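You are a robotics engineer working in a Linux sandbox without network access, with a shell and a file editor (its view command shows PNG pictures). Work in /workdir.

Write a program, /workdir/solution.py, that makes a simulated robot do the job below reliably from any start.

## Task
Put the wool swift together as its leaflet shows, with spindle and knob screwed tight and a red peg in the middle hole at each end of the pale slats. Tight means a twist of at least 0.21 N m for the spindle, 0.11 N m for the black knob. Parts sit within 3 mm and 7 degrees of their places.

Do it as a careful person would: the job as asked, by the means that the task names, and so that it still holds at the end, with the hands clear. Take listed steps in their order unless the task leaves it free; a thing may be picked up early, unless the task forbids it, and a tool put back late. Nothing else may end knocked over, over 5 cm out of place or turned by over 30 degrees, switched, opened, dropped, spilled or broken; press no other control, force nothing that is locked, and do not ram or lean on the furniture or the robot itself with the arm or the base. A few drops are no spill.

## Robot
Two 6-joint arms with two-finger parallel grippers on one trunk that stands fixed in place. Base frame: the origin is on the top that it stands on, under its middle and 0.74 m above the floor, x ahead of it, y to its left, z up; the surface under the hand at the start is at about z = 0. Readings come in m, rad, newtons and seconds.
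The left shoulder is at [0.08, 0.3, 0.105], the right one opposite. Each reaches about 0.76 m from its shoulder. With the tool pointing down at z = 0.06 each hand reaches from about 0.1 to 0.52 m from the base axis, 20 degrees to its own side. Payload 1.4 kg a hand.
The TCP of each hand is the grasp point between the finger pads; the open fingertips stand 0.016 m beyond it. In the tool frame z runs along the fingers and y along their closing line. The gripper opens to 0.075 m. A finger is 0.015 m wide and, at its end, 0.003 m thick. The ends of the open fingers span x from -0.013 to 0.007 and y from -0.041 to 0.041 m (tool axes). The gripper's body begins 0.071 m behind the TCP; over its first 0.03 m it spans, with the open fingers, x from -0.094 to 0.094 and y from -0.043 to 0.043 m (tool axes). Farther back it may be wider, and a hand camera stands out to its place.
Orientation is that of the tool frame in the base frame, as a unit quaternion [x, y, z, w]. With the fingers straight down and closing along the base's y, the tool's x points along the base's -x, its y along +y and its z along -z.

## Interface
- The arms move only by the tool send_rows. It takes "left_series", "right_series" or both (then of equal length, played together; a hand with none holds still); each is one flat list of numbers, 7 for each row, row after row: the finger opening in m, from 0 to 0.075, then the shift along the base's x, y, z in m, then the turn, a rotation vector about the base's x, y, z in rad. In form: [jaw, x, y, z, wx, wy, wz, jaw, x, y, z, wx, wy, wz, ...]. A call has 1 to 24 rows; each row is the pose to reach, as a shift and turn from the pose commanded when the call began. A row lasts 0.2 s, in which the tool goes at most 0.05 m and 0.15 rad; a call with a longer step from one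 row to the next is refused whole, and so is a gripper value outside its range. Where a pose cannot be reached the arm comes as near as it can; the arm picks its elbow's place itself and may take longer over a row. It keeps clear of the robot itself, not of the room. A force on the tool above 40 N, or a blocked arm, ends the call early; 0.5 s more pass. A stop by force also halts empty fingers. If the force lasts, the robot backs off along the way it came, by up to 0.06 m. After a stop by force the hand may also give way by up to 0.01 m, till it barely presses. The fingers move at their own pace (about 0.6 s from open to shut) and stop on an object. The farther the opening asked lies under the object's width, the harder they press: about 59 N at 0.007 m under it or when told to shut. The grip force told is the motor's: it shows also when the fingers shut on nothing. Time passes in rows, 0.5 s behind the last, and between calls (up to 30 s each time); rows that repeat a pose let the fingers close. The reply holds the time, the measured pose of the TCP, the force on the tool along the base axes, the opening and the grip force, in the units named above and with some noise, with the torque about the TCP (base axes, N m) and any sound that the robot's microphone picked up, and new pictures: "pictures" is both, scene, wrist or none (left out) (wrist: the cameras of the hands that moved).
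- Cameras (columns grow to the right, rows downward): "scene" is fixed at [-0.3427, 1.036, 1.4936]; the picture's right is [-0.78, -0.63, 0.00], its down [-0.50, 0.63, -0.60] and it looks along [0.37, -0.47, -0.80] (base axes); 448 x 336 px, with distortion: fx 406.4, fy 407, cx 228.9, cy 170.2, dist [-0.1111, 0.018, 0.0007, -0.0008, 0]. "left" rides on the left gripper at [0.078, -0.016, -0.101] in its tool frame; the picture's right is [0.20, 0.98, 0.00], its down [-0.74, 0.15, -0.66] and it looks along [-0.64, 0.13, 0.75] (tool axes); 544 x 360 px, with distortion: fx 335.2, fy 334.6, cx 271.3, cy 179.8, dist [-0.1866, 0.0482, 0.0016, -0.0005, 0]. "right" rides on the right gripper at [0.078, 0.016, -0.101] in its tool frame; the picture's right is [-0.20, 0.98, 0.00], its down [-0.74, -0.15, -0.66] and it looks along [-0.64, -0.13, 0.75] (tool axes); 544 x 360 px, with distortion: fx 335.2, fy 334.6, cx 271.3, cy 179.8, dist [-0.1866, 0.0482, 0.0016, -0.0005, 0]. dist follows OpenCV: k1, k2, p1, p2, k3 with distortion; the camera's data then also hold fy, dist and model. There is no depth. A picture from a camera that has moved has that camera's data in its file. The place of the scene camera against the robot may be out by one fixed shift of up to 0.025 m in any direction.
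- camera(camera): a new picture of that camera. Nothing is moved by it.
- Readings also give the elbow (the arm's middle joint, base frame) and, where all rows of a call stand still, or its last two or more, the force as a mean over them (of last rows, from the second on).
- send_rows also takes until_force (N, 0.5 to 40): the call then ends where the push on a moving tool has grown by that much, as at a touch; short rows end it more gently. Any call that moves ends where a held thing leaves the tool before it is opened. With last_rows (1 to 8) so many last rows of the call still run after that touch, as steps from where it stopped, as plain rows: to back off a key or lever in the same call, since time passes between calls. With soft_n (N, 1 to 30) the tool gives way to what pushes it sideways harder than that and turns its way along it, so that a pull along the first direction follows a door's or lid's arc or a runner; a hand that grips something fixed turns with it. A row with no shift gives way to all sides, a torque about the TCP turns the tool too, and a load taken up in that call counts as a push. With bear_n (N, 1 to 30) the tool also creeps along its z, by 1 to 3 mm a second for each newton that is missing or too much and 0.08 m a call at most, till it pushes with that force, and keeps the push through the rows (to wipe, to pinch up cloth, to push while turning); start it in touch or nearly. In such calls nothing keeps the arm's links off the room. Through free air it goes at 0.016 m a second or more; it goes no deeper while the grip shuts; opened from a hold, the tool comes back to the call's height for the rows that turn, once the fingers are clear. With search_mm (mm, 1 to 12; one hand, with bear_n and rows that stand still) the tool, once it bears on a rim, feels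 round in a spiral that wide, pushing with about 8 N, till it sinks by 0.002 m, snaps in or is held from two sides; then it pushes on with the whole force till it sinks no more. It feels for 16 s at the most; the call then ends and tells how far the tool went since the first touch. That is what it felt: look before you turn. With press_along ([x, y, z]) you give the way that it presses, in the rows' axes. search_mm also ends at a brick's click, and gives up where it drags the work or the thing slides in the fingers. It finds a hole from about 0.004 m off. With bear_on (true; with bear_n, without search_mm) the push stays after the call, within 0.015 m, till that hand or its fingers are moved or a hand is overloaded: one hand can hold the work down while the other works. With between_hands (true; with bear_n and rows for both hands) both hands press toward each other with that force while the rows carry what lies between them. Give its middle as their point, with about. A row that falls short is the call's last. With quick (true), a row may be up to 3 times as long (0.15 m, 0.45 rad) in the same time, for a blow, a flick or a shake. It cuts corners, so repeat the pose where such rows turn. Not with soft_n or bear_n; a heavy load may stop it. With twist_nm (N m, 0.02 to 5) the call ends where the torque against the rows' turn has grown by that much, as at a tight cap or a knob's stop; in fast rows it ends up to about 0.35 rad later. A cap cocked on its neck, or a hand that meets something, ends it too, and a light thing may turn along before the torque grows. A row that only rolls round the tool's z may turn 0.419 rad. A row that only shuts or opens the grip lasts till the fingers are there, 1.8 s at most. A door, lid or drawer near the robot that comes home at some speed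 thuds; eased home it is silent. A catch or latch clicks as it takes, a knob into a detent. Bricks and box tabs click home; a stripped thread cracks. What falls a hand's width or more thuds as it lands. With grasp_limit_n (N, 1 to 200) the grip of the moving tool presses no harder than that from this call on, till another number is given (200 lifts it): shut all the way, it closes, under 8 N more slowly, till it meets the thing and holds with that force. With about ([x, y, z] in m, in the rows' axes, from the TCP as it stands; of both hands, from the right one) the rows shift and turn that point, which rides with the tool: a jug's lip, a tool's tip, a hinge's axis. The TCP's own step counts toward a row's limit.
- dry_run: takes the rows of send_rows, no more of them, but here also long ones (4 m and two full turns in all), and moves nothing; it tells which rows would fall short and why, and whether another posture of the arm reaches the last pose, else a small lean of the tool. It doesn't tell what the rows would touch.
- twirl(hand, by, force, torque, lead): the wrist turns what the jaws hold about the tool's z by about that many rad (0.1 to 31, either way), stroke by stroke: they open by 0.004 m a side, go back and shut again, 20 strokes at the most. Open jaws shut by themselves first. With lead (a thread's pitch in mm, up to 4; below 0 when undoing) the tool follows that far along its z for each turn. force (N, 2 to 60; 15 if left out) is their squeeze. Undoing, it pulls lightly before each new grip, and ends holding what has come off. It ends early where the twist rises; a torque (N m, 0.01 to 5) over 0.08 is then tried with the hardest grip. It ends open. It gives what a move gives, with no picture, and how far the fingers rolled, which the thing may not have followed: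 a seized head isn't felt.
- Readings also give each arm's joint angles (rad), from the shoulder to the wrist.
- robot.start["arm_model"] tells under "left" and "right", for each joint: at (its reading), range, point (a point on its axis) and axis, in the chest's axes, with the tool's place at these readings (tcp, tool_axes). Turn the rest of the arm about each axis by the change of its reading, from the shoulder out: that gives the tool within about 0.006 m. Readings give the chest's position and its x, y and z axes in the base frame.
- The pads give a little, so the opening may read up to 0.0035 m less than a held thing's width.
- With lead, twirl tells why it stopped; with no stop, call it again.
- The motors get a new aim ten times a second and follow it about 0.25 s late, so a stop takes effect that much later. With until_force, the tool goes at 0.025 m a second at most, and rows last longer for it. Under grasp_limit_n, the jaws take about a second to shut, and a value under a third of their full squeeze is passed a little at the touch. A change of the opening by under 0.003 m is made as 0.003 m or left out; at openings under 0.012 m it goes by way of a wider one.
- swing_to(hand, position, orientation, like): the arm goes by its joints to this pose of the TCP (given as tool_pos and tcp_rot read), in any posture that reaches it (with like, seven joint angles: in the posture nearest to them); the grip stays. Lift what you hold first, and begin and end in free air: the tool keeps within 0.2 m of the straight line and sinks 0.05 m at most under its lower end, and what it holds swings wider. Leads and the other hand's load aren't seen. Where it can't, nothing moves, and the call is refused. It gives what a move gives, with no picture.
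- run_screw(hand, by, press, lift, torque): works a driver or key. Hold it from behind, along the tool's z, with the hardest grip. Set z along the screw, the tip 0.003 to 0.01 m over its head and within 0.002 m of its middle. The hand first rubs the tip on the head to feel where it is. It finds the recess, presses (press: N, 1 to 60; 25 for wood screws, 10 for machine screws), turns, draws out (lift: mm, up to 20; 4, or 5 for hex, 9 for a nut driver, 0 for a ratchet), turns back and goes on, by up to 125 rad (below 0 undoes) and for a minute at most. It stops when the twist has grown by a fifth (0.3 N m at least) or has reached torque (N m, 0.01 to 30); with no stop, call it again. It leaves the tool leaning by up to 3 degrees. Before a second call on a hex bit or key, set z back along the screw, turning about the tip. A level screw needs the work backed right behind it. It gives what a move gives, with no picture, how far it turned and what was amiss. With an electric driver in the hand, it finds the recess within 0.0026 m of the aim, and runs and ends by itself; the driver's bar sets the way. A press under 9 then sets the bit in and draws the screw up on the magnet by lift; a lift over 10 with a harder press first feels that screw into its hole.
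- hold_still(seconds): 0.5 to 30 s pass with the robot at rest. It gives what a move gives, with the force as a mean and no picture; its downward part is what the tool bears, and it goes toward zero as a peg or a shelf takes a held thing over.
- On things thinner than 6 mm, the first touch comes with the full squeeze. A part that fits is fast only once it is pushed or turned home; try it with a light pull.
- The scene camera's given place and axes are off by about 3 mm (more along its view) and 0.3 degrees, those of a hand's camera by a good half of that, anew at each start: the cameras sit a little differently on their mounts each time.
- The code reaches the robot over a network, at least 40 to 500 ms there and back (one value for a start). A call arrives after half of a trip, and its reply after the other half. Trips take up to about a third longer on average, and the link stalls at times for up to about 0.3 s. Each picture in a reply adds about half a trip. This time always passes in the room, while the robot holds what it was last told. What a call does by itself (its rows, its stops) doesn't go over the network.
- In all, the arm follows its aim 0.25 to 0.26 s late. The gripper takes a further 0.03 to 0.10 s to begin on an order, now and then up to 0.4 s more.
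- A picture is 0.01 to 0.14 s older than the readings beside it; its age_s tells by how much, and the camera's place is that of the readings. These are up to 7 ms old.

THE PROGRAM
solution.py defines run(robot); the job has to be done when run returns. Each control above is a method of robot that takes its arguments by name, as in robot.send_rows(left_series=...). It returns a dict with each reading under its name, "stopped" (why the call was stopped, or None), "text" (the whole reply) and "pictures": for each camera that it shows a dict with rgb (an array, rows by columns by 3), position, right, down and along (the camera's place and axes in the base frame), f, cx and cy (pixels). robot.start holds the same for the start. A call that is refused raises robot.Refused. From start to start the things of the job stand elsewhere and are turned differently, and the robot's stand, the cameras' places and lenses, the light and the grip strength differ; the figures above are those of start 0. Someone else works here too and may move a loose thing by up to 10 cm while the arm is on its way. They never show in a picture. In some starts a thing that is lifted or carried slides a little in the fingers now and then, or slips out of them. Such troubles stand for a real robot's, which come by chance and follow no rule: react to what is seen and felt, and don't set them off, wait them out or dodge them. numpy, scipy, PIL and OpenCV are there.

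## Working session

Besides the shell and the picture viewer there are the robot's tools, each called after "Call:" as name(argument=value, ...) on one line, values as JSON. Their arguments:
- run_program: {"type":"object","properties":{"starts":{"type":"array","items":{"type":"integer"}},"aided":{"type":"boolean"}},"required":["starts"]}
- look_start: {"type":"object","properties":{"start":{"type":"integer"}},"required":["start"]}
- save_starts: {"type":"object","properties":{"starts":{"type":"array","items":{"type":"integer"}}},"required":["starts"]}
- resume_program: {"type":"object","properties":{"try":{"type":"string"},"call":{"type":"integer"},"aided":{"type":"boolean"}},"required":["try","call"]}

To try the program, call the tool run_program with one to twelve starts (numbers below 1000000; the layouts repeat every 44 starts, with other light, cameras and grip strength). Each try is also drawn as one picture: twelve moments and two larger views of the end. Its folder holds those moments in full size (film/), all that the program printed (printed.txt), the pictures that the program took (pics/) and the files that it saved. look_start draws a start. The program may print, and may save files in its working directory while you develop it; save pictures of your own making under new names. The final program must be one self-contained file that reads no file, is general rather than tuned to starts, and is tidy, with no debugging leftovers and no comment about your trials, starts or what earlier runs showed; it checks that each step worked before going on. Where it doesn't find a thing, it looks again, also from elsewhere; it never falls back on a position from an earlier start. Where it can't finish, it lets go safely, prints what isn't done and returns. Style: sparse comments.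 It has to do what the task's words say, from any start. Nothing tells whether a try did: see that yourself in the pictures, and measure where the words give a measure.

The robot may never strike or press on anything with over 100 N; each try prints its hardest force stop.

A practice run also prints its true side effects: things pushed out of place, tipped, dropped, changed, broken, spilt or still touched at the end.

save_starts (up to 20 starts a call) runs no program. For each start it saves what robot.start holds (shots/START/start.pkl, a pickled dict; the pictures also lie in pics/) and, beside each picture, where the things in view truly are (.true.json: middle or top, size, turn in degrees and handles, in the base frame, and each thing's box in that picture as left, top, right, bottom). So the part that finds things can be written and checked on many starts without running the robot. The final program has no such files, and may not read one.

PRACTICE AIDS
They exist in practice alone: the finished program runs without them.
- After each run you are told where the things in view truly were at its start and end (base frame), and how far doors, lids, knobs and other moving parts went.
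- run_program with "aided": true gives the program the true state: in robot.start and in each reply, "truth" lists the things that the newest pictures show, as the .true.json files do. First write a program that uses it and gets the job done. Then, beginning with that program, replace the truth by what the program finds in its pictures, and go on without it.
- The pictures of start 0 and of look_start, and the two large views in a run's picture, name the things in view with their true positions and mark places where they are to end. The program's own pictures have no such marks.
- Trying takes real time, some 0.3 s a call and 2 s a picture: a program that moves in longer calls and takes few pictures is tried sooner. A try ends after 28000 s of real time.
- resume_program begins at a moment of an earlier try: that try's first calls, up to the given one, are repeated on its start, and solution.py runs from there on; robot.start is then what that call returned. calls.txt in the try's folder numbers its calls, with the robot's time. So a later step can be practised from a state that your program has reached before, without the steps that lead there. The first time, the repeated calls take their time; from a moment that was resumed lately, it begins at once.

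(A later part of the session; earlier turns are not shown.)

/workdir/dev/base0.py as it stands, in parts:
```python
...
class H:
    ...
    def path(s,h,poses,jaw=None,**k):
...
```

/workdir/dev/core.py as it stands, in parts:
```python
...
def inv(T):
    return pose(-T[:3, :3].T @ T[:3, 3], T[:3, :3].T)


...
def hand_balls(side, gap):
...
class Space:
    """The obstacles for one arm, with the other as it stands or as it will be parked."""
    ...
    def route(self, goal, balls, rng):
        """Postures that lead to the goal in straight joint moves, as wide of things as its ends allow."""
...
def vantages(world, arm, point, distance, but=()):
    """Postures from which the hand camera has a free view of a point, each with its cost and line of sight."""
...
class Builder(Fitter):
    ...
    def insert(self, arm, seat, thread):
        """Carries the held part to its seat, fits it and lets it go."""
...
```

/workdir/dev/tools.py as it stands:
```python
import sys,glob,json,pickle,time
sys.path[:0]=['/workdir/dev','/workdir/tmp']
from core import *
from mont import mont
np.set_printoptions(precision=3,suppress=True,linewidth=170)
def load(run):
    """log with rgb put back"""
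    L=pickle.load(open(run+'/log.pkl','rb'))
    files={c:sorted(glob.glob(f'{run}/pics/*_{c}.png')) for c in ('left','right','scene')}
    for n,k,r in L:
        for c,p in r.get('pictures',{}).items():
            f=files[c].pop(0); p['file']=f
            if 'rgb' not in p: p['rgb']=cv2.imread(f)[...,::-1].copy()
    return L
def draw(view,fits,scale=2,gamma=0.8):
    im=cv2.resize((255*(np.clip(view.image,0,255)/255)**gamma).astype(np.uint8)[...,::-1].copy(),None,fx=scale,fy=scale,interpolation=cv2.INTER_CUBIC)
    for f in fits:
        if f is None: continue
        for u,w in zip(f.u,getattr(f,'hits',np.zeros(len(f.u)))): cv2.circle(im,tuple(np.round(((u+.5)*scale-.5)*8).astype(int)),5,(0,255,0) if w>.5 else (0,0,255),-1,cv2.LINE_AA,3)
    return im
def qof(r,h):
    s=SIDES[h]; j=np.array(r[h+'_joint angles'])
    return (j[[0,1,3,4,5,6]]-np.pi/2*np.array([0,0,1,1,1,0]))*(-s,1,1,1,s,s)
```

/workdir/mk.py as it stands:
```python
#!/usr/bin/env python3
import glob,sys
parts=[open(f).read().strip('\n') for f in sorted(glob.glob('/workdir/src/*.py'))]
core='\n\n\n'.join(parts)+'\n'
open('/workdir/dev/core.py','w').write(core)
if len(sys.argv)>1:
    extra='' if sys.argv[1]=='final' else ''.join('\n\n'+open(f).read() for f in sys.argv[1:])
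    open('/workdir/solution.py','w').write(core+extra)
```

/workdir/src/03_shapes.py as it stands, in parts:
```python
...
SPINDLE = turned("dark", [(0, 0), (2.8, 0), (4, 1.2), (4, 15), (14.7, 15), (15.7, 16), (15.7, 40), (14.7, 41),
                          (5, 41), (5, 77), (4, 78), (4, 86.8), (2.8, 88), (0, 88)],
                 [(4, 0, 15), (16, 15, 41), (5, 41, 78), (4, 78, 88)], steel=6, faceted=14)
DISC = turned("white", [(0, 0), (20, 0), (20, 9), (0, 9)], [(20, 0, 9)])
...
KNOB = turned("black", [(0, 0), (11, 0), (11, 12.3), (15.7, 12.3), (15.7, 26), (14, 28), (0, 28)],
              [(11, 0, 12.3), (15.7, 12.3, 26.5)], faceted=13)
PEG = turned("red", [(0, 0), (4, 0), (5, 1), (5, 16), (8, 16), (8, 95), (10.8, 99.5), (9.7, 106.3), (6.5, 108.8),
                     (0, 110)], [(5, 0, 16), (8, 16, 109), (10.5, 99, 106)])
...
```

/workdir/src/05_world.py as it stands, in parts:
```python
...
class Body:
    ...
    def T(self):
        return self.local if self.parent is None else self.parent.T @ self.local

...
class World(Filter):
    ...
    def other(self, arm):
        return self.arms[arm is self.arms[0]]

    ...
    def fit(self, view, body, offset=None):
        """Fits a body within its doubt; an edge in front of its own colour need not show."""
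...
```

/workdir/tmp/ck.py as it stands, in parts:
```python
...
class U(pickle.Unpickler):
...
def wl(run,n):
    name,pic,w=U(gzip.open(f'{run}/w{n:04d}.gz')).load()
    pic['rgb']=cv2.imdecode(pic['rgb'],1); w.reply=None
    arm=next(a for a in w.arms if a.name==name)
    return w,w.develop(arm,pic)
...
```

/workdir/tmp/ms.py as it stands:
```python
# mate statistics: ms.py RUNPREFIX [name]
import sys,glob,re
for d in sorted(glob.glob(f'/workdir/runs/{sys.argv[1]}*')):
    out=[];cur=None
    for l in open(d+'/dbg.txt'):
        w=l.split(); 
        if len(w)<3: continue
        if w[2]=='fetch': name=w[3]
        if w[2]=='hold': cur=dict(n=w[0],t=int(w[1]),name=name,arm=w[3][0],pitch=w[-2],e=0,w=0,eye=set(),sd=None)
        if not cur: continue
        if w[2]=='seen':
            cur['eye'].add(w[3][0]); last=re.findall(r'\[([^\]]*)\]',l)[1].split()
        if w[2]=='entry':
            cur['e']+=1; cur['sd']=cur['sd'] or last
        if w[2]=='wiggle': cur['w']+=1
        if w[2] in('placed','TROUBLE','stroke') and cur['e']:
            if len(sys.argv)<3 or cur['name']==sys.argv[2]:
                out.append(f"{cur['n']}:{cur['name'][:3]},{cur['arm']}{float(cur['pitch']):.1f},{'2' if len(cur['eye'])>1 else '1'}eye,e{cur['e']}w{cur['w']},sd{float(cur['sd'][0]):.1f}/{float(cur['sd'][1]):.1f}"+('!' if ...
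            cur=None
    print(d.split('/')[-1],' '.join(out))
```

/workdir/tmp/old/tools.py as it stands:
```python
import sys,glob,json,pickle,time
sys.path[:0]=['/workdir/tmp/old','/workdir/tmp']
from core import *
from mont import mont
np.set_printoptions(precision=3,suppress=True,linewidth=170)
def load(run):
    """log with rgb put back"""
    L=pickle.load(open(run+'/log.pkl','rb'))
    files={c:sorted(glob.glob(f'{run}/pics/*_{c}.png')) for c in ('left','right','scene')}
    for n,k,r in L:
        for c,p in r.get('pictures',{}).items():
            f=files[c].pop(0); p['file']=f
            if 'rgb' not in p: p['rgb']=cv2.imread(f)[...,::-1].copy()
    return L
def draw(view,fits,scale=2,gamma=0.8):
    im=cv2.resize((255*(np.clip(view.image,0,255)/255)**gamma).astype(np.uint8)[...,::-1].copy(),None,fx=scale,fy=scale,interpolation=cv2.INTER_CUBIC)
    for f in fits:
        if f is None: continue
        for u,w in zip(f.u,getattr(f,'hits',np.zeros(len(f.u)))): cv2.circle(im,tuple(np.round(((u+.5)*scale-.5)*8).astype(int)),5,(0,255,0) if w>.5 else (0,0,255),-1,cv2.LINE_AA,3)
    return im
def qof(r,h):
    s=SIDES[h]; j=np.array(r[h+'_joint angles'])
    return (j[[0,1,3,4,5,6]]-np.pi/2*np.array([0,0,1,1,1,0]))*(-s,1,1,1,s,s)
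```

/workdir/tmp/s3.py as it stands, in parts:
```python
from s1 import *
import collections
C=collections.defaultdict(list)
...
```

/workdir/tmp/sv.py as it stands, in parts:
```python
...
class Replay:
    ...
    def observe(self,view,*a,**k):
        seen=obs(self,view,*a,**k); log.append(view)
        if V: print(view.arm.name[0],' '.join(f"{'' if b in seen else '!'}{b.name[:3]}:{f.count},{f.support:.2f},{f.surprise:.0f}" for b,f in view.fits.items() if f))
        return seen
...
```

```bash
cd /workdir && ls runs/027_start17 | grep -v '^v' | tail -12; ./dbg 027_start17 "298.*fetch disc" 200; cat > tmp/d17.py <<'E'
import sys; sys.path.insert(0,'/workdir/tmp')
from ck import *
np.set_printoptions(precision=3,suppress=True,linewidth=200)
w,v=wl('runs/027_start17',308)
arm=w.arms[1]; b=arm.load
print(b.name, inv(b.local), arm.hold.grasp.tool)
print(b.T)
E
python3 tmp/d17.py; cat vw
```

```text
w0273.gz
w0275.gz
w0281.gz
w0283.gz
w0286.gz
w0287.gz
w0294.gz
w0295.gz
w0298.gz
w0302.gz
w0304.gz
w0308.gz
298 fetch disc 2.6143 inf
298 hold right [-2.38 0. 18.06] 0.2 0.06
305 settle [-0.63 0.09 -0.63]
305 settle [-0.63 0.09 -0.63]
306 grip 0.036 0.04
308 TROUBLE there is no place to put the disc down
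309 TROUBLE there is no place to put the disc down
310 TROUBLE there is no place to put the disc down
311 TROUBLE there is no place to put the disc down
312 TROUBLE there is no place to put the disc down
313 TROUBLE there is no place to put the disc down
314 TROUBLE there is no place to put the disc down
315 TROUBLE there is no place to put the disc down
316 TROUBLE there is no place to put the disc down
321 real 1601 cpu 128
disc [[-0.977 -0.084  0.198 -0.003]
 [-0.082  0.996  0.017 -0.   ]
 [-0.199 -0.    -0.98   0.017]
 [ 0.     0.     0.     1.   ]] [[-0.98   0.     0.199 -0.002]
 [ 0.     1.     0.     0.   ]
 [-0.199  0.    -0.98   0.018]
 [ 0.     0.     0.     1.   ]]
[[ 1.    -0.002  0.012  0.4  ]
 [ 0.002  1.     0.002 -0.25 ]
 [-0.012 -0.002  1.     0.024]
 [ 0.     0.     0.     1.   ]]
#!/usr/bin/env python3
# vw run cols scale n...
import sys,glob; sys.path.insert(0,'/workdir/tmp')
import cv2; from mont import mont
d=sorted(glob.glob(f'/workdir/runs/{sys.argv[1]}*'))[-1]; s=float(sys.argv[3])
cv2.imwrite('/workdir/tmp/a.png',mont([cv2.resize(cv2.imread(f'{d}/v{int(n):03d}.jpg'),None,fx=s/2,fy=s/2,interpolation=cv2.INTER_AREA) for n in sys.argv[4:]],int(sys.argv[2]),labels=sys.argv[4:]))
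```

```bash
cd /workdir && for s in 7 14 29 34 47 52 66 87; do echo "== $s"; ./dbg 027_start$s "" 160 | grep -a 'TROUBLE\|real \|followed\|distrust' ; done; ./dbg 027_start7 "" 200 | grep -a -B22 -A12 'no place'
```

```text
== 7
45 followed cross slat [345.46 351.51 35.75]
47 TROUBLE stopped in row 1 (left hand): the held thing left the tool
594 TROUBLE there is no place to put the peg down
620 real 2617 cpu 161
== 14
561 TROUBLE the peg does not go into its place
635 TROUBLE the peg does not go into its place
715 TROUBLE the peg does not go into its place
858 real 3409 cpu 166
== 29
74 TROUBLE there is no room for the fingers at the spindle
599 real 2653 cpu 133
== 34
73 TROUBLE the spindle cannot be taken to its place
115 TROUBLE there is no free way for the right arm
582 real 2599 cpu 160
== 47
523 TROUBLE the peg does not go into its place
589 TROUBLE the peg does not go into its place
654 TROUBLE the peg does not go into its place
739 followed lower pale slat [222.75 37.45 52.93]
739 TROUBLE the lower pale slat is not where it was
748 followed lower pale slat [222.32 38.21 52.82]
749 TROUBLE the lower pale slat is not where it was
900 real 3663 cpu 157
== 52
663 real 2792 cpu 130
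== 66
363 followed lower pale slat [236.92 48.98 53.85]
616 real 2450 cpu 137
== 87
536 followed peg [342.26 66.19 55.27]
548 followed peg [341.57 58.54 81.86]
582 followed peg [341.11 66.61 52.04]
607 TROUBLE the peg does not go into its place
767 real 3563 cpu 163
569 seen left [ 0.56 2.4 22.06] [0.37 0.31 0.35]
570 v167 r Mpeg:70,0.85,0.8,1
570 seen right [-0.11 0.98 21.47] [0.46 0.33 0.51]
570 align 0 2.1 [-0.53 -0.62 0.2 ] 37
571 align 1 1.71 [ 0.97 0.31 -0.08] 40
572 align 2 1.22 [ 0.39 -0.72 0.12] 34
573 align 3 1.02 [ 0.23 0.43 -0.12] 27
574 entry [-0.48 -0.98 11. ] [ 1.1 -0.5 0.1]
575 sink [-1.32 0.7 5.73] [-2.2 1.3 2.3]
576 sink [ 0.32 0.52 -4.69] [-1.1 -0.2 2.1]
577 v168 l upp:153,0.93,0.9,26
577 seen left [-0.5 -1.13 -0.81] [0.7 0.7 0.69]
578 v169 r !Mpeg:68,0.73,0.8,0
578 seen right [-1.12 -1.13 -0.69] [0.75 2.69 1.8 ]
581 placed peg [ 0.01 -0.05 -0.65] 0.2217 -120.7135
581 DONE peg
581 bas[219,-26,1] peg[458,-112,10] blo[400,-141,0] lea[551,50,0]
581 fetch peg 1.3946 inf
581 hold right [ 1.05 0. 56.71] -0.55 0.036
589 settle [0.13 0.11 1.55]
590 settle [ 0.1 0.19 -1.14]
592 grip 0.0159 0.016
594 TROUBLE there is no place to put the peg down
600 seen right [-1.75 -0.06 24.9 ] [0.47 0.82 0.83]
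600 align 0 3.18 [-1.74 0.36 -0.07] 28
601 align 1 1.61 [-0.83 0.36 -0.08] 17
603 seen right [ 0.24 0.21 20.26] [0.42 0.76 0.69]
603 align 2 0.74 [ 0.13 -0.38 -0.07] 13
604 entry [ 0.43 -0.23 15.27] [-1.6 -1.4 -1.5]
605 sink [-0.76 0.16 12.18] [1.4 2.7 0.7]
606 sink [-1.41 -0.65 4.18] [-0.3 -0.3 1.2]
607 sink [-1.05 -0.25 -0.82] [0. 0. 2.7]
608 seen right [-0.52 -0.73 0.18] [0.53 0.81 0.81]
611 placed peg [ 0.06 -0. -0.32] 0.2145 -132.5046
611 DONE peg
```

```bash
cd /workdir && ./dbg 027_start14 "^ *49[0-9] " 150 "TROUBLE"; ./dbg 027_start14 "" 150 | grep -a 'fetch peg\|hold \|placed peg\|TROUBLE' | tail -22
```

```text
490 settle [-0.93 -1.22 0.07]
490 settle [-0.93 -1.22 0.07]
491 grip 0.0159 0.016
498 v147 r peg:65,0.74,0.5,0
498 seen right [ 2.98 -0.22 23.36] [0.8 0.56 0.21]
498 align 0 5.62 [-0.44 -3.39 0.23] 14
499 align 1 2.81 [ 0.44 1.54 -0.07] 15
500 align 2 1.63 [ 0.46 0.81 -0.03] 15
502 v148 r peg:65,0.73,0.5,0
502 seen right [-0.87 -0.23 22.87] [0.7 0.49 0.18]
502 align 3 0.99 [-0.16 0.46 -0. ] 13
503 entry [-0.15 -0.33 13.12] [-0.4 -1.9 -0.4]
504 sink [-0.14 0.63 9.27] [0. 0.7 1.6]
505 sink [-0.48 0.04 1.32] [-0.9 -0.3 1.5]
506 sink [ 0.33 0.61 -0.8 ] [-0.6 0.2 0.9]
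507 v149 r Mpeg:62,0.85,0.6,2
507 seen right [ 2.88 -6.57 0.79] [1.86 1.23 0.2 ]
510 v150 r Mupp:134,0.85,1.0,1
510 seen right [ 3.48 -6.45 13.54] [1.48 1.02 0.19]
510 align 0 12.06 [-6.75 -2.54 0.39] -6
511 align 1 5.88 [ 0.62 -3.46 0.22] 5
512 align 2 2.9 [ 0.39 1.61 -0.09] 11
513 align 3 4.27 [ 0.76 2.36 -0.14] 12
514 align 4 1.39 [-0.19 0.69 -0.04] 8
516 v151 r Mupp:143,0.91,1.0,1 peg:82,0.71,0.4,0
516 seen right [-1.07 -6.94 21.04] [1.21 0.83 0.24]
516 align 5 11.84 [-6.72 2.03 0.05] 10
517 align 6 2.22 [-0.65 -1.21 0.1 ] 19
519 v152 r peg:83,0.72,0.5,0 low:41,0.72,1.0,1
519 seen right [ 0.17 0.43 18.6 ] [0.96 0.67 0.18]
519 align 7 1.05 [ 0.38 -0.47 0.03] 5
520 entry [-0.49 0.11 16.64] [-0.4 -1.3 0.9]
521 sink [-2.73 1.21 11.37] [0.5 4.6 0.2]
522 sink [-2. 2.36 8.23] [-0.3 0.7 2.1]
523 wiggle [-1.24 2.12 10.15] [0.6 0.4 0.2]
524 sink [0.67 1.54 9.19] [-0.3 -4.7 -0.4]
525 wiggle [0.88 0.77 9.82] [-0.3 3. 0.8]
526 sink [0.11 1.21 9.03] [ 0.1 -4.5 -0.4]
527 v153 r Mpeg:43,1.00,1.0,2
527 seen right [-1.39 -5.25 12.86] [3.24 2.91 2.26]
530 v154 r peg:84,0.72,0.5,0
530 seen right [-1.7 0.32 18.99] [0.9 0.66 0.22]
530 align 0 2.88 [ 0.62 1.4 -0.06] 6
531 align 1 1.61 [-0.6 0.3 0.02] 5
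532 align 2 1.37 [-0.3 0.41 0.01] 7
533 align 3 1.09 [-0.15 0.15 0.02] 7
534 entry [-0.17 -0.31 15.93] [ 0.2 -3.7 -0.9]
535 sink [ 0.82 0.44 10.85] [ 0.4 5.2 -0.2]
536 sink [0.33 2.27 8.2 ] [1.1 1.1 2.2]
537 wiggle [-0.46 2.75 9.37] [1.6 5.6 0. ]
538 sink [0.04 2.21 7.34] [0.7 0.4 0.7]
539 sink [0.29 3.33 6.86] [-0.3 0.1 2.3]
540 wiggle [ 0.46 2.42 10.03] [1. 4.4 0.5]
541 sink [-0.04 1.95 7.83] [-0.5 0.5 0.8]
542 sink [0.23 3.05 7.43] [-0.6 0.3 2.2]
543 v155 r peg:74,0.74,0.5,0
543 seen right [-3.63 -1.27 16.34] [1.05 0.71 0.23]
546 v156 r Mupp:138,0.93,1.0,6 peg:84,0.72,0.5,0
546 seen right [-1.55 -1.08 17.17] [1.05 0.74 0.26]
546 align 0 3.86 [-0.74 1.66 -0.02] 2
547 align 1 2.4 [-0.57 1.06 -0.02] 8
548 align 2 1.57 [ 0.03 0.64 -0. ] 11
549 align 3 1.25 [0.06 0.32 0.02] 11
551 v157 r peg:84,0.73,0.5,0 low:61,0.72,1.0,2 peg:58,0.95,1.0,18
551 seen right [ 0.19 0.59 21.82] [0.83 0.57 0.18]
551 align 4 1.67 [ 0.48 -0.67 0.07] 11
552 align 5 1.16 [ 0.35 -0.05 0.03] 12
553 entry [ 0.01 0.25 14.38] [-0.5 -2.4 -0.2]
554 sink [0.75 3.83 9.78] [0.4 5. 0.9]
555 sink [1.31 5.09 8.27] [1.1 3.2 1.4]
556 wiggle [0.66 4.19 9.56] [0.4 5.1 2. ]
557 sink [0.27 2.76 8.62] [ 1.1 5.7 -0.1]
558 wiggle [ 0.89 3.35 10.34] [1.3 3.6 0.1]
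559 sink [0.47 3.11 9.02] [0.4 0.5 1. ]
560 v158 r peg:84,0.71,0.5,0 Mpeg:44,0.95,1.0,2
560 seen right [-3.82 -7.03 12.77] [3.32 3.01 2.38]
561 TROUBLE the peg does not go into its place
187 hold left [-2.38 0. 18.06] 0.2 0.06
215 hold left [30.91 0. 19.29] 0.2 0.054
247 hold left [50.52 0. 19.59] 0.4 0.054
278 hold right [-4.67 0. 17.85] 0.4 0.06
307 hold right [ 2.36 0. 26.64] -0.3 0.052
458 fetch peg 2.2111 inf
458 hold right [-8.67 0. 49.98] 1.05 0.036
484 placed peg [-0.24 0.02 0.12] 0.8144 -90.6868
484 fetch peg 3.3268 inf
484 hold right [-8.67 0. 49.98] 1.05 0.036
561 TROUBLE the peg does not go into its place
635 TROUBLE the peg does not go into its place
715 TROUBLE the peg does not go into its place
734 fetch peg 5.4209 4.3325
734 hold right [-8.67 0. 49.98] 1.05 0.036
760 placed peg [0.49 0.39 0.41] 0.6594 129.2368
760 fetch peg 1.2836 inf
760 hold right [ 1.05 0. 56.71] -0.55 0.036
788 placed peg [ 0.03 0.03 -0.33] 0.249 -24.3751
825 fetch peg 1.3993 inf
825 hold right [ 1.05 0. 56.71] -0.55 0.036
849 placed peg [-0.1 -0.02 0.4 ] 0.4373 -74.1012
```

```bash
cd /workdir && ./vw 027_start14 3 0.95 147 148 149 150 151 153 && ./dbg 027_start14 "^ *71[5-9] " 150 "placed peg"
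```

```text
715 TROUBLE the peg does not go into its place
721 v186 r peg:83,0.70,0.6,0
726 v187 r !peg:124,0.80,0.8,2
729 watch left 1.6847 [ 0.09 -0.89 -0.44] 0.4444
730 search peg True [ 234.09 -431.15 7.43] [-1. -0. 0.03] [(3.6)]
733 watch right 1.1292 [ 0.6 -0.26 -0.75] 0.217
734 search peg True [ 234.08 -431.14 7.43] [-1. -0. 0.03] [(7.0)]
734 fetch peg 5.4209 4.3325
734 hold right [-8.67 0. 49.98] 1.05 0.036
738 v192 r peg:129,0.70,0.8,1
739 settle [-0.84 0.64 0.1 ]
739 settle [-0.84 0.64 0.1 ]
740 grip 0.0158 0.016
748 seen right [-2.19 -2.28 18.65] [1.04 0.22 0.22]
748 align 0 5.06 [-1.02 2.81 -0.14] 5
749 align 1 1.26 [-0.15 -0.71 0.07] 2
751 v196 r peg:63,0.70,0.6,0
751 seen right [ 0.24 0.4 17.35] [0.95 0.19 0.19]
751 align 2 0.91 [ 0.24 -0.49 0.03] 3
752 entry [ 0.43 0.36 17.16] [-0.7 -4.6 -0.2]
753 sink [ 0.32 0.24 12.21] [0.7 6.5 1.1]
754 sink [0.39 0.68 8.05] [ 0.3 -0.4 0. ]
755 sink [0.33 0.05 2.09] [0.5 0.2 1.2]
756 sink [ 0.34 -0.43 0.4 ] [-1.4 0. 2.1]
757 seen right [ 1.17 -0.18 0.37] [1.16 0.27 0.2 ]
760 placed peg [0.49 0.39 0.41] 0.6594 129.2368
```

View /workdir/tmp/a.png

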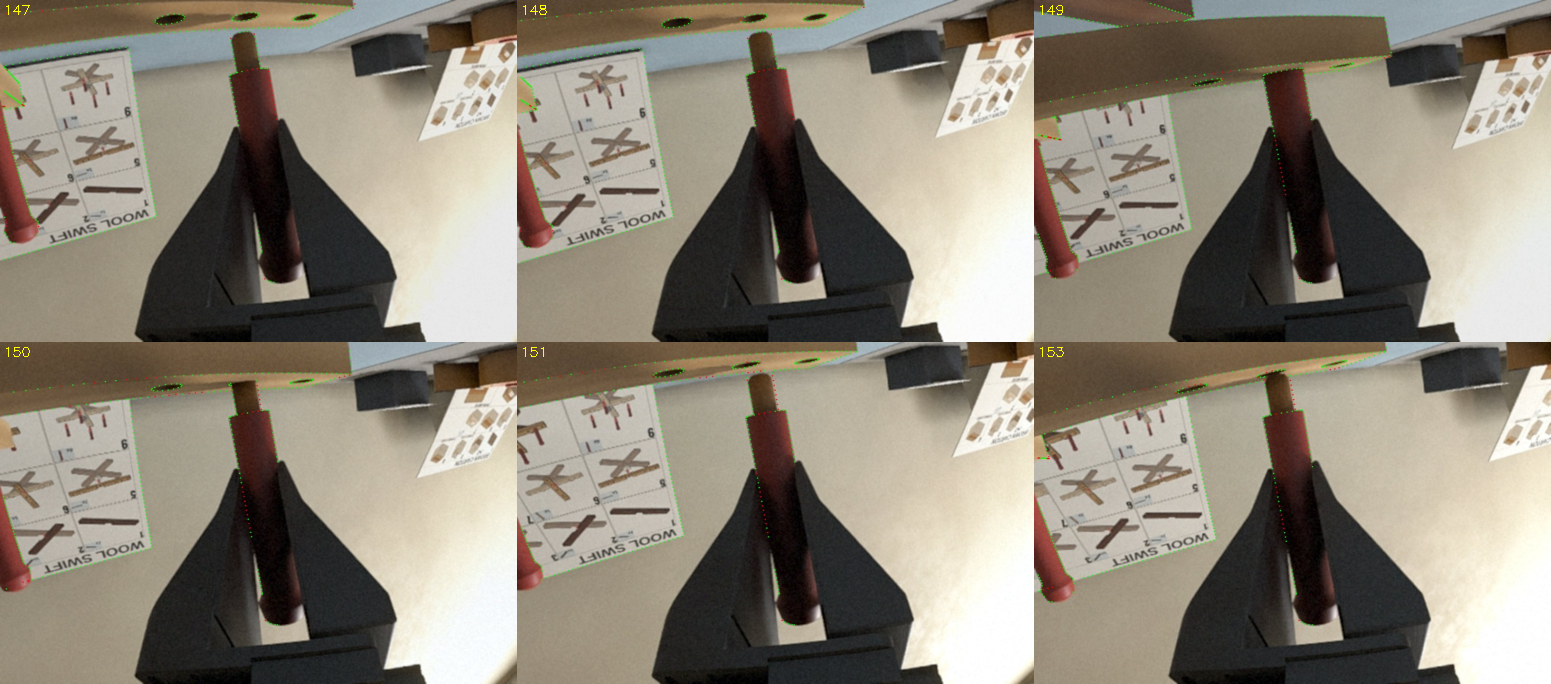

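```bash
cd /workdir && ./dbg 027_start47 "" 130 | awk '$1>=448 && $1<=524' | grep -av 'align\|wiggle\|settle'; ./dbg 027_start47 "" 130 | awk '$1>=654 && $1<=775' | grep -av 'align\|wiggle\|settle\|sink'
```

```text
451 grip 0.0156 0.016
458 seen right [-0.62 -2.11 26.14] [1.09 0.23 0.2 ]
461 v132 r peg:61,0.74,0.6,0
461 seen right [ 0.88 1.04 20.16] [0.99 0.21 0.17]
463 entry [-0.87 -0.59 11.63] [-0.5 -5.6 -0.5]
464 sink [ 1.52 -0.18 -0.84] [0.9 5.7 1.1]
465 v133 r upp:45,0.61,1.0,0 Mpeg:51,0.99,0.9,2
465 seen right [-2.23 5.38 0.57] [2.22 0.43 0.19]
468 v134 r Mlow:140,0.94,1.0,1
468 seen right [-2.21 1.3 16.27] [1.45 0.31 0.19]
470 seen right [-0.03 0.48 17.37] [1.23 0.27 0.16]
471 entry [ 0.39 0.18 17.14] [-0.5 -1.5 0.1]
472 sink [0.4 0.11 9.15] [ 0.5 2. -0.3]
473 sink [ 2.15 -0.91 6.03] [-1.3 1.9 3.9]
475 sink [1.69 0.49 7.51] [ 0.5 -4.1 -0.6]
477 sink [ 3.48 -0.39 7.32] [ 0.5 -1.7 0.3]
478 seen right [ 2.29 1.84 15.99] [1.37 0.32 0.23]
481 v137 r Mlow:140,0.92,1.0,8
481 seen right [ 1.09 -4.8 16.64] [1.17 0.27 0.2 ]
491 seen right [ 0.95 0.08 21.88] [1.04 0.23 0.18]
492 entry [ 3.54 0.88 13.84] [-0.8 -2.7 0.6]
493 sink [1.84 2.73 7.3 ] [0.4 5.5 2.1]
494 sink [2.4 1.78 5.72] [-0.3 3.4 4.6]
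496 sink [2.17 2.22 5.77] [ 0.3 -2.4 1.7]
498 sink [2.06 2.79 7.43] [-0.1 -4.6 -0.3]
499 seen right [ 3.71 3.3 16.04] [1.26 0.31 0.23]
502 v140 r Mlow:135,0.95,1.0,3
502 seen right [ 3.57 4.45 16.27] [1.21 0.31 0.21]
510 v141 r Mlow:143,0.92,1.0,1
510 seen right [ 0.72 2.18 18.54] [1.13 0.27 0.19]
513 seen right [-0.46 -0.26 20.09] [0.96 0.22 0.17]
514 entry [-0.29 -0.36 15.82] [-0.2 -3.4 0.2]
515 sink [ 1.5 -1.49 7.83] [-1.8 5.4 1. ]
516 sink [ 2.03 -1.47 5.71] [-1. 3.6 5.9]
518 sink [ 2.2 -0.69 5.98] [ 0.3 -1.1 1.9]
519 sink [ 3.71 -1.11 5.05] [-1.2 0.9 5.8]
521 sink [3.78 0.94 6.42] [ 0.6 -1.8 0.9]
522 v143 r Mlow:57,0.98,1.0,4
522 seen right [ 4.21 -0.02 15.77] [1.54 0.85 0.3 ]
523 TROUBLE the peg does not go into its place
654 TROUBLE the peg does not go into its place
665 v169 r !peg:125,0.77,0.8,1
668 watch left 1.3956 [ 0.09 -0.89 -0.44] 0.3451
669 search peg True [ 271.98 -386.01 7.43] [-1. -0. 0.03] [(3.8), (1.3), (1.3)]
672 watch right 1.1408 [ 0.66 -0.09 -0.75] 0.2198
673 search peg True [ 271.98 -386.02 7.43] [-1. -0. 0.03] [(7.0)]
673 fetch peg 5.1778 7.8185
673 hold right [-8.67 0. 49.98] 1.05 0.036
678 v174 r peg:129,0.71,0.8,5
682 grip 0.016 0.016
689 v177 r peg:60,0.73,0.6,0
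689 seen right [ 1.4 0.93 22.61] [1.12 0.22 0.25]
692 entry [ 1.72 0.29 15.16] [-0.1 -1.1 0.7]
695 v178 r Mpeg:59,0.84,0.8,2
695 seen right [-2.4 5.4 0.52] [2.31 0.41 0.21]
698 v179 r Mlow:138,0.92,1.0,2
698 seen right [-3.74 5.09 10.68] [2.07 0.35 0.24]
703 v180 r Mlow:143,0.91,1.0,1
703 seen right [-0.29 8.03 20.75] [1.71 0.31 0.29]
709 seen right [ 0.3 -0.32 23.33] [1.48 0.26 0.26]
710 entry [ 0.27 -0.93 13.77] [ 0.5 -4.5 -1.4]
718 v182 r !low:48,0.25,0.4,0
718 seen right [ 2.8 -3.45 8.34] [10.97 10.27 3.5 ]
721 seen right [-0.64 3.38 18.09] [1.4 0.27 0.25]
726 seen right [ 0.24 -0.81 20.2 ] [1.22 0.25 0.22]
730 entry [ 0.05 -0.32 17. ] [-1. -2.1 0.5]
739 v185 r !low:84,0.20,0.8,23
739 followed lower pale slat [222.75 37.45 52.93]
739 v186 r !low:46,0.95,1.0,23
739 seen right [-28.17 80.75 7.53] [14.96 14.52 3.47]
739 TROUBLE the lower pale slat is not where it was
744 v187 r peg:79,0.74,0.6,0 !low:81,0.11,0.2,8
746 watch left 1.8012 [ 0.09 -0.89 -0.44] 0.2992
748 v188 l !low:414,0.27,0.5,9 !bas:197,0.41,0.1,0 !upp:170,0.26,0.6,0 !cro:60,0.34,0.1,0 blo:162,0.74,0.9,0 Mpeg:97,0.84,0.8,7 Mp
748 followed lower pale slat [222.32 38.21 52.82]
748 seen left [-20.92 -81.39 22.87] [1.76 0.78 0.7 ]
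749 seen right [-23.06 -83.81 21.44] [0.63 0.24 0.36]
749 TROUBLE the lower pale slat is not where it was
755 v191 r peg:68,0.75,0.6,0
757 watch left 1.4048 [ 0.32 -0.84 -0.44] 0.299
759 seen left [ 1.77 -1.2 22.94] [0.92 0.27 0.37]
760 v193 r peg:65,0.71,0.6,0
760 seen right [ 1.89 -1.51 22.83] [0.71 0.17 0.16]
764 v194 l Mpeg:108,0.86,0.9,1
764 seen left [-0.11 -0.69 23.33] [1.79 0.31 0.62]
765 v195 r !peg:82,0.54,0.5,2
765 seen right [-0.03 -0.57 23.41] [1.77 0.3 0.61]
768 entry [ 0.62 -0.61 18.03] [-0.3 -1.4 0.5]
```

```bash
cd /workdir && ./vw 027_start47 3 0.95 132 133 134 177 178 179
```

```text
(no output)
```

View /workdir/tmp/a.png

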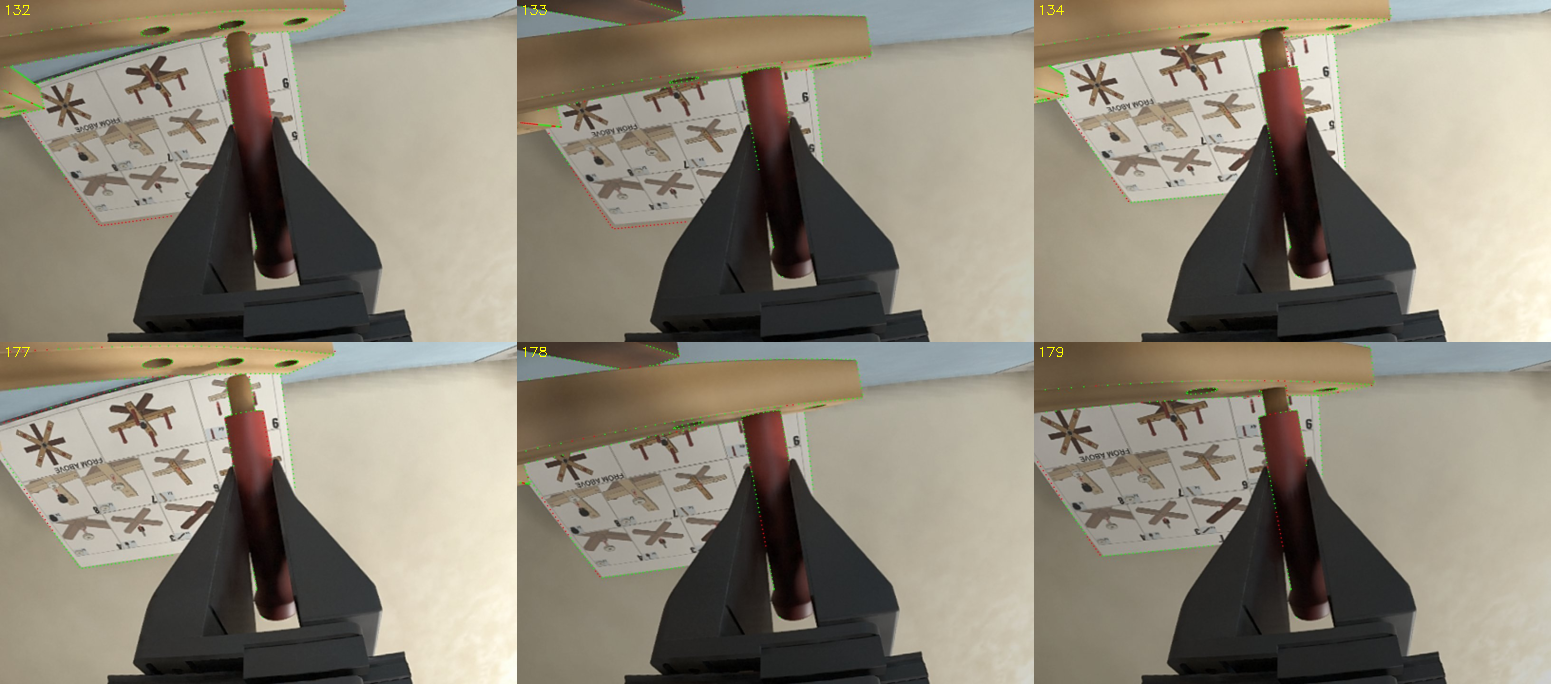

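```bash
cd /workdir && cat > tmp/d47.py <<'E'
import sys; sys.path.insert(0,'/workdir/tmp')
from ck import *
np.set_printoptions(precision=3,suppress=True,linewidth=200)
for run,n in (('027_start47',458),('027_start14',498),('027_start87',None)):
    if n is None: continue
    w,v=wl('runs/'+run,n)
    arm=v.arm; b=arm.load; o=w.other(arm)
    print(run,arm.name,b.T[:3,3],'site',w.base.T[:3,3], 'tool', arm.T[:3,3], arm.T[:3,2], 'other',o.posture)
    mouth=b.T[:3,3]-Z*0.005
    opts=vantages(w,o,mouth,0.26,[w.lower,w.upper,w.base,w.cross,w.spindle])
    print(len(opts),[round(x[0],2) for x in opts[:5]])
    o.jaw=0.075
    for c,q,s in opts[:4]:
        try: Space(w,o,[None]).route(q,hand_balls(o.side,0.075),w.rng); print('ok',q)
        except Blocked: print('blocked',q)
E
python3 tmp/d47.py; grep -a -c 'watch' runs/027_start47/dbg.txt; python3 tmp/ms.py 027 peg | tail -50
```

```text
027_start47 right [0.283 0.145 0.08 ] site [ 0.222  0.039 -0.   ] tool [0.275 0.145 0.131] [ 0.872  0.034 -0.489] other [ 1.219 -0.128 -0.204 -0.244  0.009  0.008]
0 []
027_start14 right [0.249 0.208 0.078] site [0.241 0.088 0.001] tool [0.241 0.203 0.128] [ 0.74  0.46 -0.49] other [ 1.217 -0.087 -0.218 -0.246  0.007  0.021]
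0 []
17
027_start14 458:peg,r1.1,2eye,e1w0,sd0.3/0.2 484:peg,r1.1,1eye,e4w6,sd0.7/0.5! 734:peg,r1.1,1eye,e1w0,sd0.9/0.2 760:peg,r-0.6,2eye,e1w0,sd0.6/0.3 825:peg,r-0.6,1eye,e1w0,sd0.9/0.5
027_start17 
027_start18 
027_start29 449:peg,l1.1,2eye,e1w0,sd0.2/0.5 477:peg,l-0.6,2eye,e1w1,sd0.3/0.2 512:peg,r-0.4,2eye,e1w0,sd0.2/0.3 540:peg,r-0.6,1eye,e1w0,sd1.1/0.4
027_start34 459:peg,l1.1,2eye,e1w1,sd0.3/0.2 489:peg,r1.1,2eye,e1w0,sd0.3/0.2 514:peg,r-0.6,2eye,e1w0,sd0.4/0.3 543:peg,r1.1,1eye,e1w0,sd0.7/0.7
027_start38 
027_start39 
027_start47 441:peg,r1.1,1eye,e4w6,sd1.0/0.2! 673:peg,r1.1,1eye,e3w4,sd1.1/0.2! 798:peg,r1.1,2eye,e1w0,sd0.3/0.1 825:peg,r-0.6,2eye,e1w0,sd0.3/0.3 863:peg,r1.1,1eye,e1w0,sd1.2/0.4
027_start52 521:peg,l-0.6,2eye,e1w0,sd0.3/0.2 552:peg,r1.1,1eye,e1w0,sd0.8/0.9 581:peg,r-0.6,2eye,e1w1,sd0.5/0.5 618:peg,r-0.6,1eye,e1w0,sd0.3/0.4
027_start66 496:peg,r1.1,1eye,e1w0,sd1.7/0.3 520:peg,r1.1,2eye,e1w0,sd0.3/0.2 545:peg,r-0.6,2eye,e1w1,sd0.6/0.2 585:peg,r1.1,1eye,e1w0,sd1.0/0.6
027_start7 492:peg,r-0.6,1eye,e1w0,sd1.1/0.3 519:peg,r1.1,2eye,e1w0,sd1.4/0.4 550:peg,r-0.6,2eye,e1w0,sd0.5/0.3 581:peg,r-0.6,1eye,e1w0,sd0.4/0.8
027_start87 501:peg,l-0.4,2eye,e4w2,sd1.0/1.3! 636:peg,l-0.6,2eye,e1w0,sd0.2/0.5 671:peg,l-0.6,2eye,e1w0,sd0.3/0.3 707:peg,r1.1,1eye,e1w0,sd0.9/0.2
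```

```bash
cd /workdir && ./dbg 027_start87 "" 150 | awk '$1>=501 && $1<=640' | grep -av 'align\|settle' | head -90
```

```text
501 placed knob [ 0.37 -0.04 0.09] 0.3346 5.0701
501 DONE knob
501 bas[229,115,1] peg[235,-139,10] peg[231,-79,10] peg[292,-135,10] peg[288,-75,10] blo[232,-109,0] lea[435,129,0]
501 fetch peg 1.3915 inf
501 hold left [ 0.78 0. 56.84] -0.4 0.036
503 v145 l peg:113,0.64,0.7,1 peg:64,0.70,0.7,1
505 v146 l peg:114,0.68,0.5,2 peg:104,0.73,0.4,2 Mpeg:74,0.85,0.8,2
509 grip 0.0159 0.016
511 v147 l !peg:112,0.73,0.5,9
515 watch right 1.4614 [ 0.09 0.89 -0.44] 0.2982
517 v149 r Mpeg:111,0.78,0.7,3 !dis:69,0.77,0.3,0
517 seen right [-0.55 -1.64 23.68] [1.19 1.48 0.67]
518 v150 l !Mpeg:81,0.79,0.6,2
518 seen left [-0.57 -1.73 23.64] [3.78 4.21 3.09]
523 v151 r !dis:66,0.79,0.3,0
523 seen right [ 0.16 -1.14 18.55] [0.94 1.39 0.74]
524 v152 l !Mpeg:80,0.76,0.6,3
524 seen left [ 0.24 -1.49 18.27] [3.71 4.18 3.12]
528 v153 r !dis:65,0.79,0.3,0
528 seen right [ 0.43 -0.38 20.41] [0.97 1.33 0.74]
529 v154 l bas:103,0.72,0.7,1 !peg:81,0.79,0.6,20
529 seen left [ 0.48 -0.55 20.27] [0.97 1.33 0.73]
531 entry [ 0.75 -0.28 14.57] [-1.6 0.4 1. ]
532 sink [ 0.62 -0.07 9.76] [3.6 1.5 0.5]
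533 sink [-1. -2.01 3.26] [1.1 0.3 0.8]
534 sink [ 0.27 -1.65 -0.79] [0.8 0.3 0.7]
535 v155 r peg:104,0.75,0.9,2 !dis:60,0.56,0.3,0
535 seen right [-0.31 1.5 4.05] [1.17 1.42 0.85]
536 v156 l !peg:76,0.42,0.7,22
536 followed peg [342.26 66.19 55.27]
536 v157 l !peg:79,0.82,0.6,2
536 seen left [-1.45 6.83 4.87] [5.45 6.04 4.63]
539 v158 r Mupp:416,0.96,0.6,4 !dis:62,0.73,0.3,0
539 seen right [ 2.88 -11.28 16.45] [1.25 1.48 1.58]
540 v159 l bas:98,0.70,0.5,0 !peg:67,0.21,0.7,9
540 seen left [ 2.94 -11.41 16.4 ] [1.16 1.4 1.45]
547 v160 r peg:116,0.74,0.7,2
547 seen right [-0.24 1.03 24.08] [0.84 1.03 0.6 ]
548 v161 l !peg:50,0.21,0.6,0
548 followed peg [341.57 58.54 81.86]
548 v162 l !peg:79,0.82,0.8,2
548 seen left [-2.53 13.72 27.21] [5.46 6.03 4.63]
553 entry [ 0.01 0.49 14.88] [-1.4 0.3 0.5]
554 sink [ 0.46 0.69 12.82] [ 3.1 -0.2 1.7]
555 sink [-0.06 -0.26 9.71] [0.1 0.5 3.3]
556 wiggle [-0.3 -1.62 10.22] [-3.5 1.3 -0.5]
557 sink [ 0.08 -1.43 9.55] [-1.1 0.2 3.4]
558 wiggle [ 0.12 -1.27 10.08] [-3.8 2.9 1.4]
559 sink [-0.51 -0.56 9.32] [-2.3 0.4 4. ]
560 v163 r !dis:52,0.58,0.4,1
560 seen right [ 1.1 -2.8 19.68] [1.11 1.39 1.21]
561 v164 l bas:69,0.65,0.5,0 !peg:78,0.79,0.6,19
561 seen left [ 1.08 -3.27 19.52] [1.02 1.31 1.08]
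564 v165 r Mupp:422,0.95,0.6,4 !dis:58,0.67,0.3,0
564 seen right [-1.13 -5.41 18.54] [1.04 1.19 0.69]
565 v166 l !Mpeg:79,0.77,0.6,2
565 seen left [-1.17 -6.28 18.02] [3.67 4.07 3.07]
570 v167 r low:331,0.82,0.7,22 !dis:57,0.73,0.3,0
570 seen right [-0.11 -0.06 19.47] [1.01 1.38 0.7 ]
571 v168 l bas:104,0.75,0.6,0 low:202,0.98,1.0,27 Mupp:178,0.99,0.9,1 !peg:78,0.77,0.6,16
571 seen left [-0.24 -2.83 17.87] [1.03 1.38 0.93]
573 v169 r !dis:60,0.71,0.2,0
573 seen right [-0.47 -0.4 18.98] [0.75 1.05 0.56]
574 v170 l !peg:79,0.67,0.6,21
574 seen left [-0.4 -1.01 18.74] [0.73 1.03 0.54]
577 entry [ 0.16 0.34 15.5 ] [-1.3 -0.1 0.1]
578 sink [ 0.02 -0.4 12.2 ] [ 3.5 -0.8 1. ]
579 sink [-0.55 -0.4 4.03] [ 0.5 -0.7 1.3]
580 sink [ 0.06 -0.06 -1.41] [ 0.9 -0.1 1.6]
581 v171 r !dis:57,0.66,0.3,0
581 seen right [-0.5 1.47 3.33] [0.92 1.24 0.77]
582 v172 l !peg:55,0.32,0.3,1
582 followed peg [341.11 66.61 52.04]
582 v173 l !peg:75,0.51,0.7,3
582 seen left [-0.48 0.67 2.84] [5.41 5.95 4.63]
585 v174 r Mupp:437,0.94,0.6,4 !dis:59,0.62,0.2,1
585 seen right [ 0.51 -2.11 18.68] [1.03 1.34 0.94]
586 v175 l bas:96,0.74,0.6,0 !peg:75,0.54,0.7,25
586 seen left [ 0.55 -2.49 18.52] [0.93 1.24 0.83]
592 v176 r !dis:59,0.69,0.3,0
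592 seen right [-0.84 -1.28 21.99] [0.67 1.07 0.46]
593 v177 l !Mpeg:78,0.80,0.8,3
593 seen left [-0.66 -1.62 21.59] [3.68 4.11 3.05]
596 v178 r !dis:60,0.68,0.3,0
596 seen right [-0.39 3.36 21.51] [0.94 1.55 0.51]
597 v179 l !peg:78,0.77,0.7,19
597 seen left [-0.33 3.24 21.39] [0.93 1.55 0.5 ]
599 v180 r !dis:60,0.71,0.3,0
599 seen right [-0.36 -0.05 19.14] [0.69 1.12 0.44]
600 v181 l !Mpeg:82,0.79,0.6,4
```

```bash
cd /workdir && ./vw 027_start87 3 0.95 147 149 150 155 156 157
```

```text
(no output)
```

View /workdir/tmp/a.png

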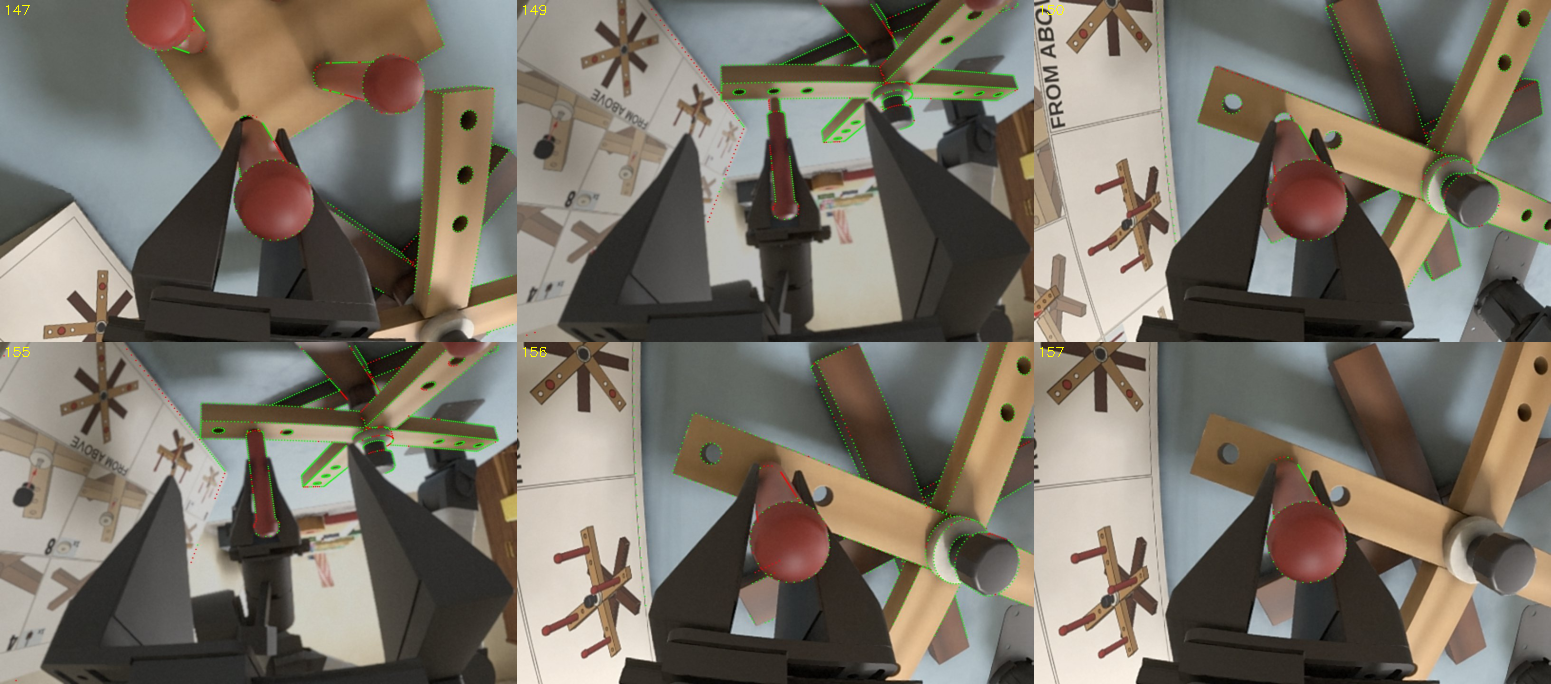

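```bash
cd /workdir && cp -r src bak/src05 && cat > tmp/held.py <<'E'
import sys; sys.path.insert(0,'/workdir/tmp')
from ck import *
import collections
np.set_printoptions(precision=1,suppress=True,linewidth=200)
stats=collections.defaultdict(list)
for run in sys.argv[1:]:
    for f in sorted(glob.glob(f'runs/{run}/w*.gz')):
        n=int(f[-7:-3])
        name,pic,w=U(gzip.open(f)).load()
        held=[a.load for a in w.arms if a.load]
        if not held or held[0].shape not in (PEG,KNOB,SPINDLE,DISC): continue
        w,v=wl('runs/'+run,n); b=[a.load for a in w.arms if a.load][0]
        before=b.local.copy()
        seen=w.observe(v); fit=v.fits.get(b)
        if fit is None: continue
        d=norm((b.local-before)[:3,3])*1000
        key=(b.name,'own' if v.arm is b.parent else 'other')
        stats[key].append((b in seen,hasattr(fit,'moved'),fit.support,d))
        if b not in seen or hasattr(fit,'moved') or d>1.5: print(run,n,key,'ok' if b in seen else 'REJ','M'*hasattr(fit,'moved'),fit.count,round(fit.support,2),round(fit.tint,2),round(fit.surprise),round(float(fit.vague),1),round(d,1)) if os.environ.get('V') else None
for k,v in sorted(stats.items()):
    v=np.array(v,float); print(k,len(v),'rej',int((v[:,0]==0).sum()),'M',int(v[:,1].sum()),'support p10/50',np.percentile(v[:,2],[10,50]).round(2).tolist(),'big',int((v[:,3]>1.5).sum()))
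E
sed -i 's/^import collections/import collections,os/' tmp/held.py; ./mk.py; export OMP_NUM_THREADS=1; (time python3 tmp/held.py 027_start87 027_start47 027_start14 027_start66 027_start52 027_start7 027_start29 027_start34) 2>&1 | tail -14
```

```text
('disc', 'other') 18 rej 4 M 0 support p10/50 [0.77, 0.88] big 0
('disc', 'own') 76 rej 2 M 0 support p10/50 [0.88, 0.93] big 3
('knob', 'other') 5 rej 0 M 0 support p10/50 [0.87, 0.89] big 0
('knob', 'own') 34 rej 3 M 1 support p10/50 [0.78, 0.84] big 1
('peg', 'other') 63 rej 0 M 5 support p10/50 [0.78, 0.86] big 14
('peg', 'own') 251 rej 27 M 23 support p10/50 [0.67, 0.77] big 16
('spindle', 'other') 22 rej 2 M 2 support p10/50 [0.78, 0.9] big 4
('spindle', 'own') 46 rej 0 M 2 support p10/50 [0.76, 0.83] big 6

real	1m45.976s
user	1m45.037s
sys	0m0.956s
```

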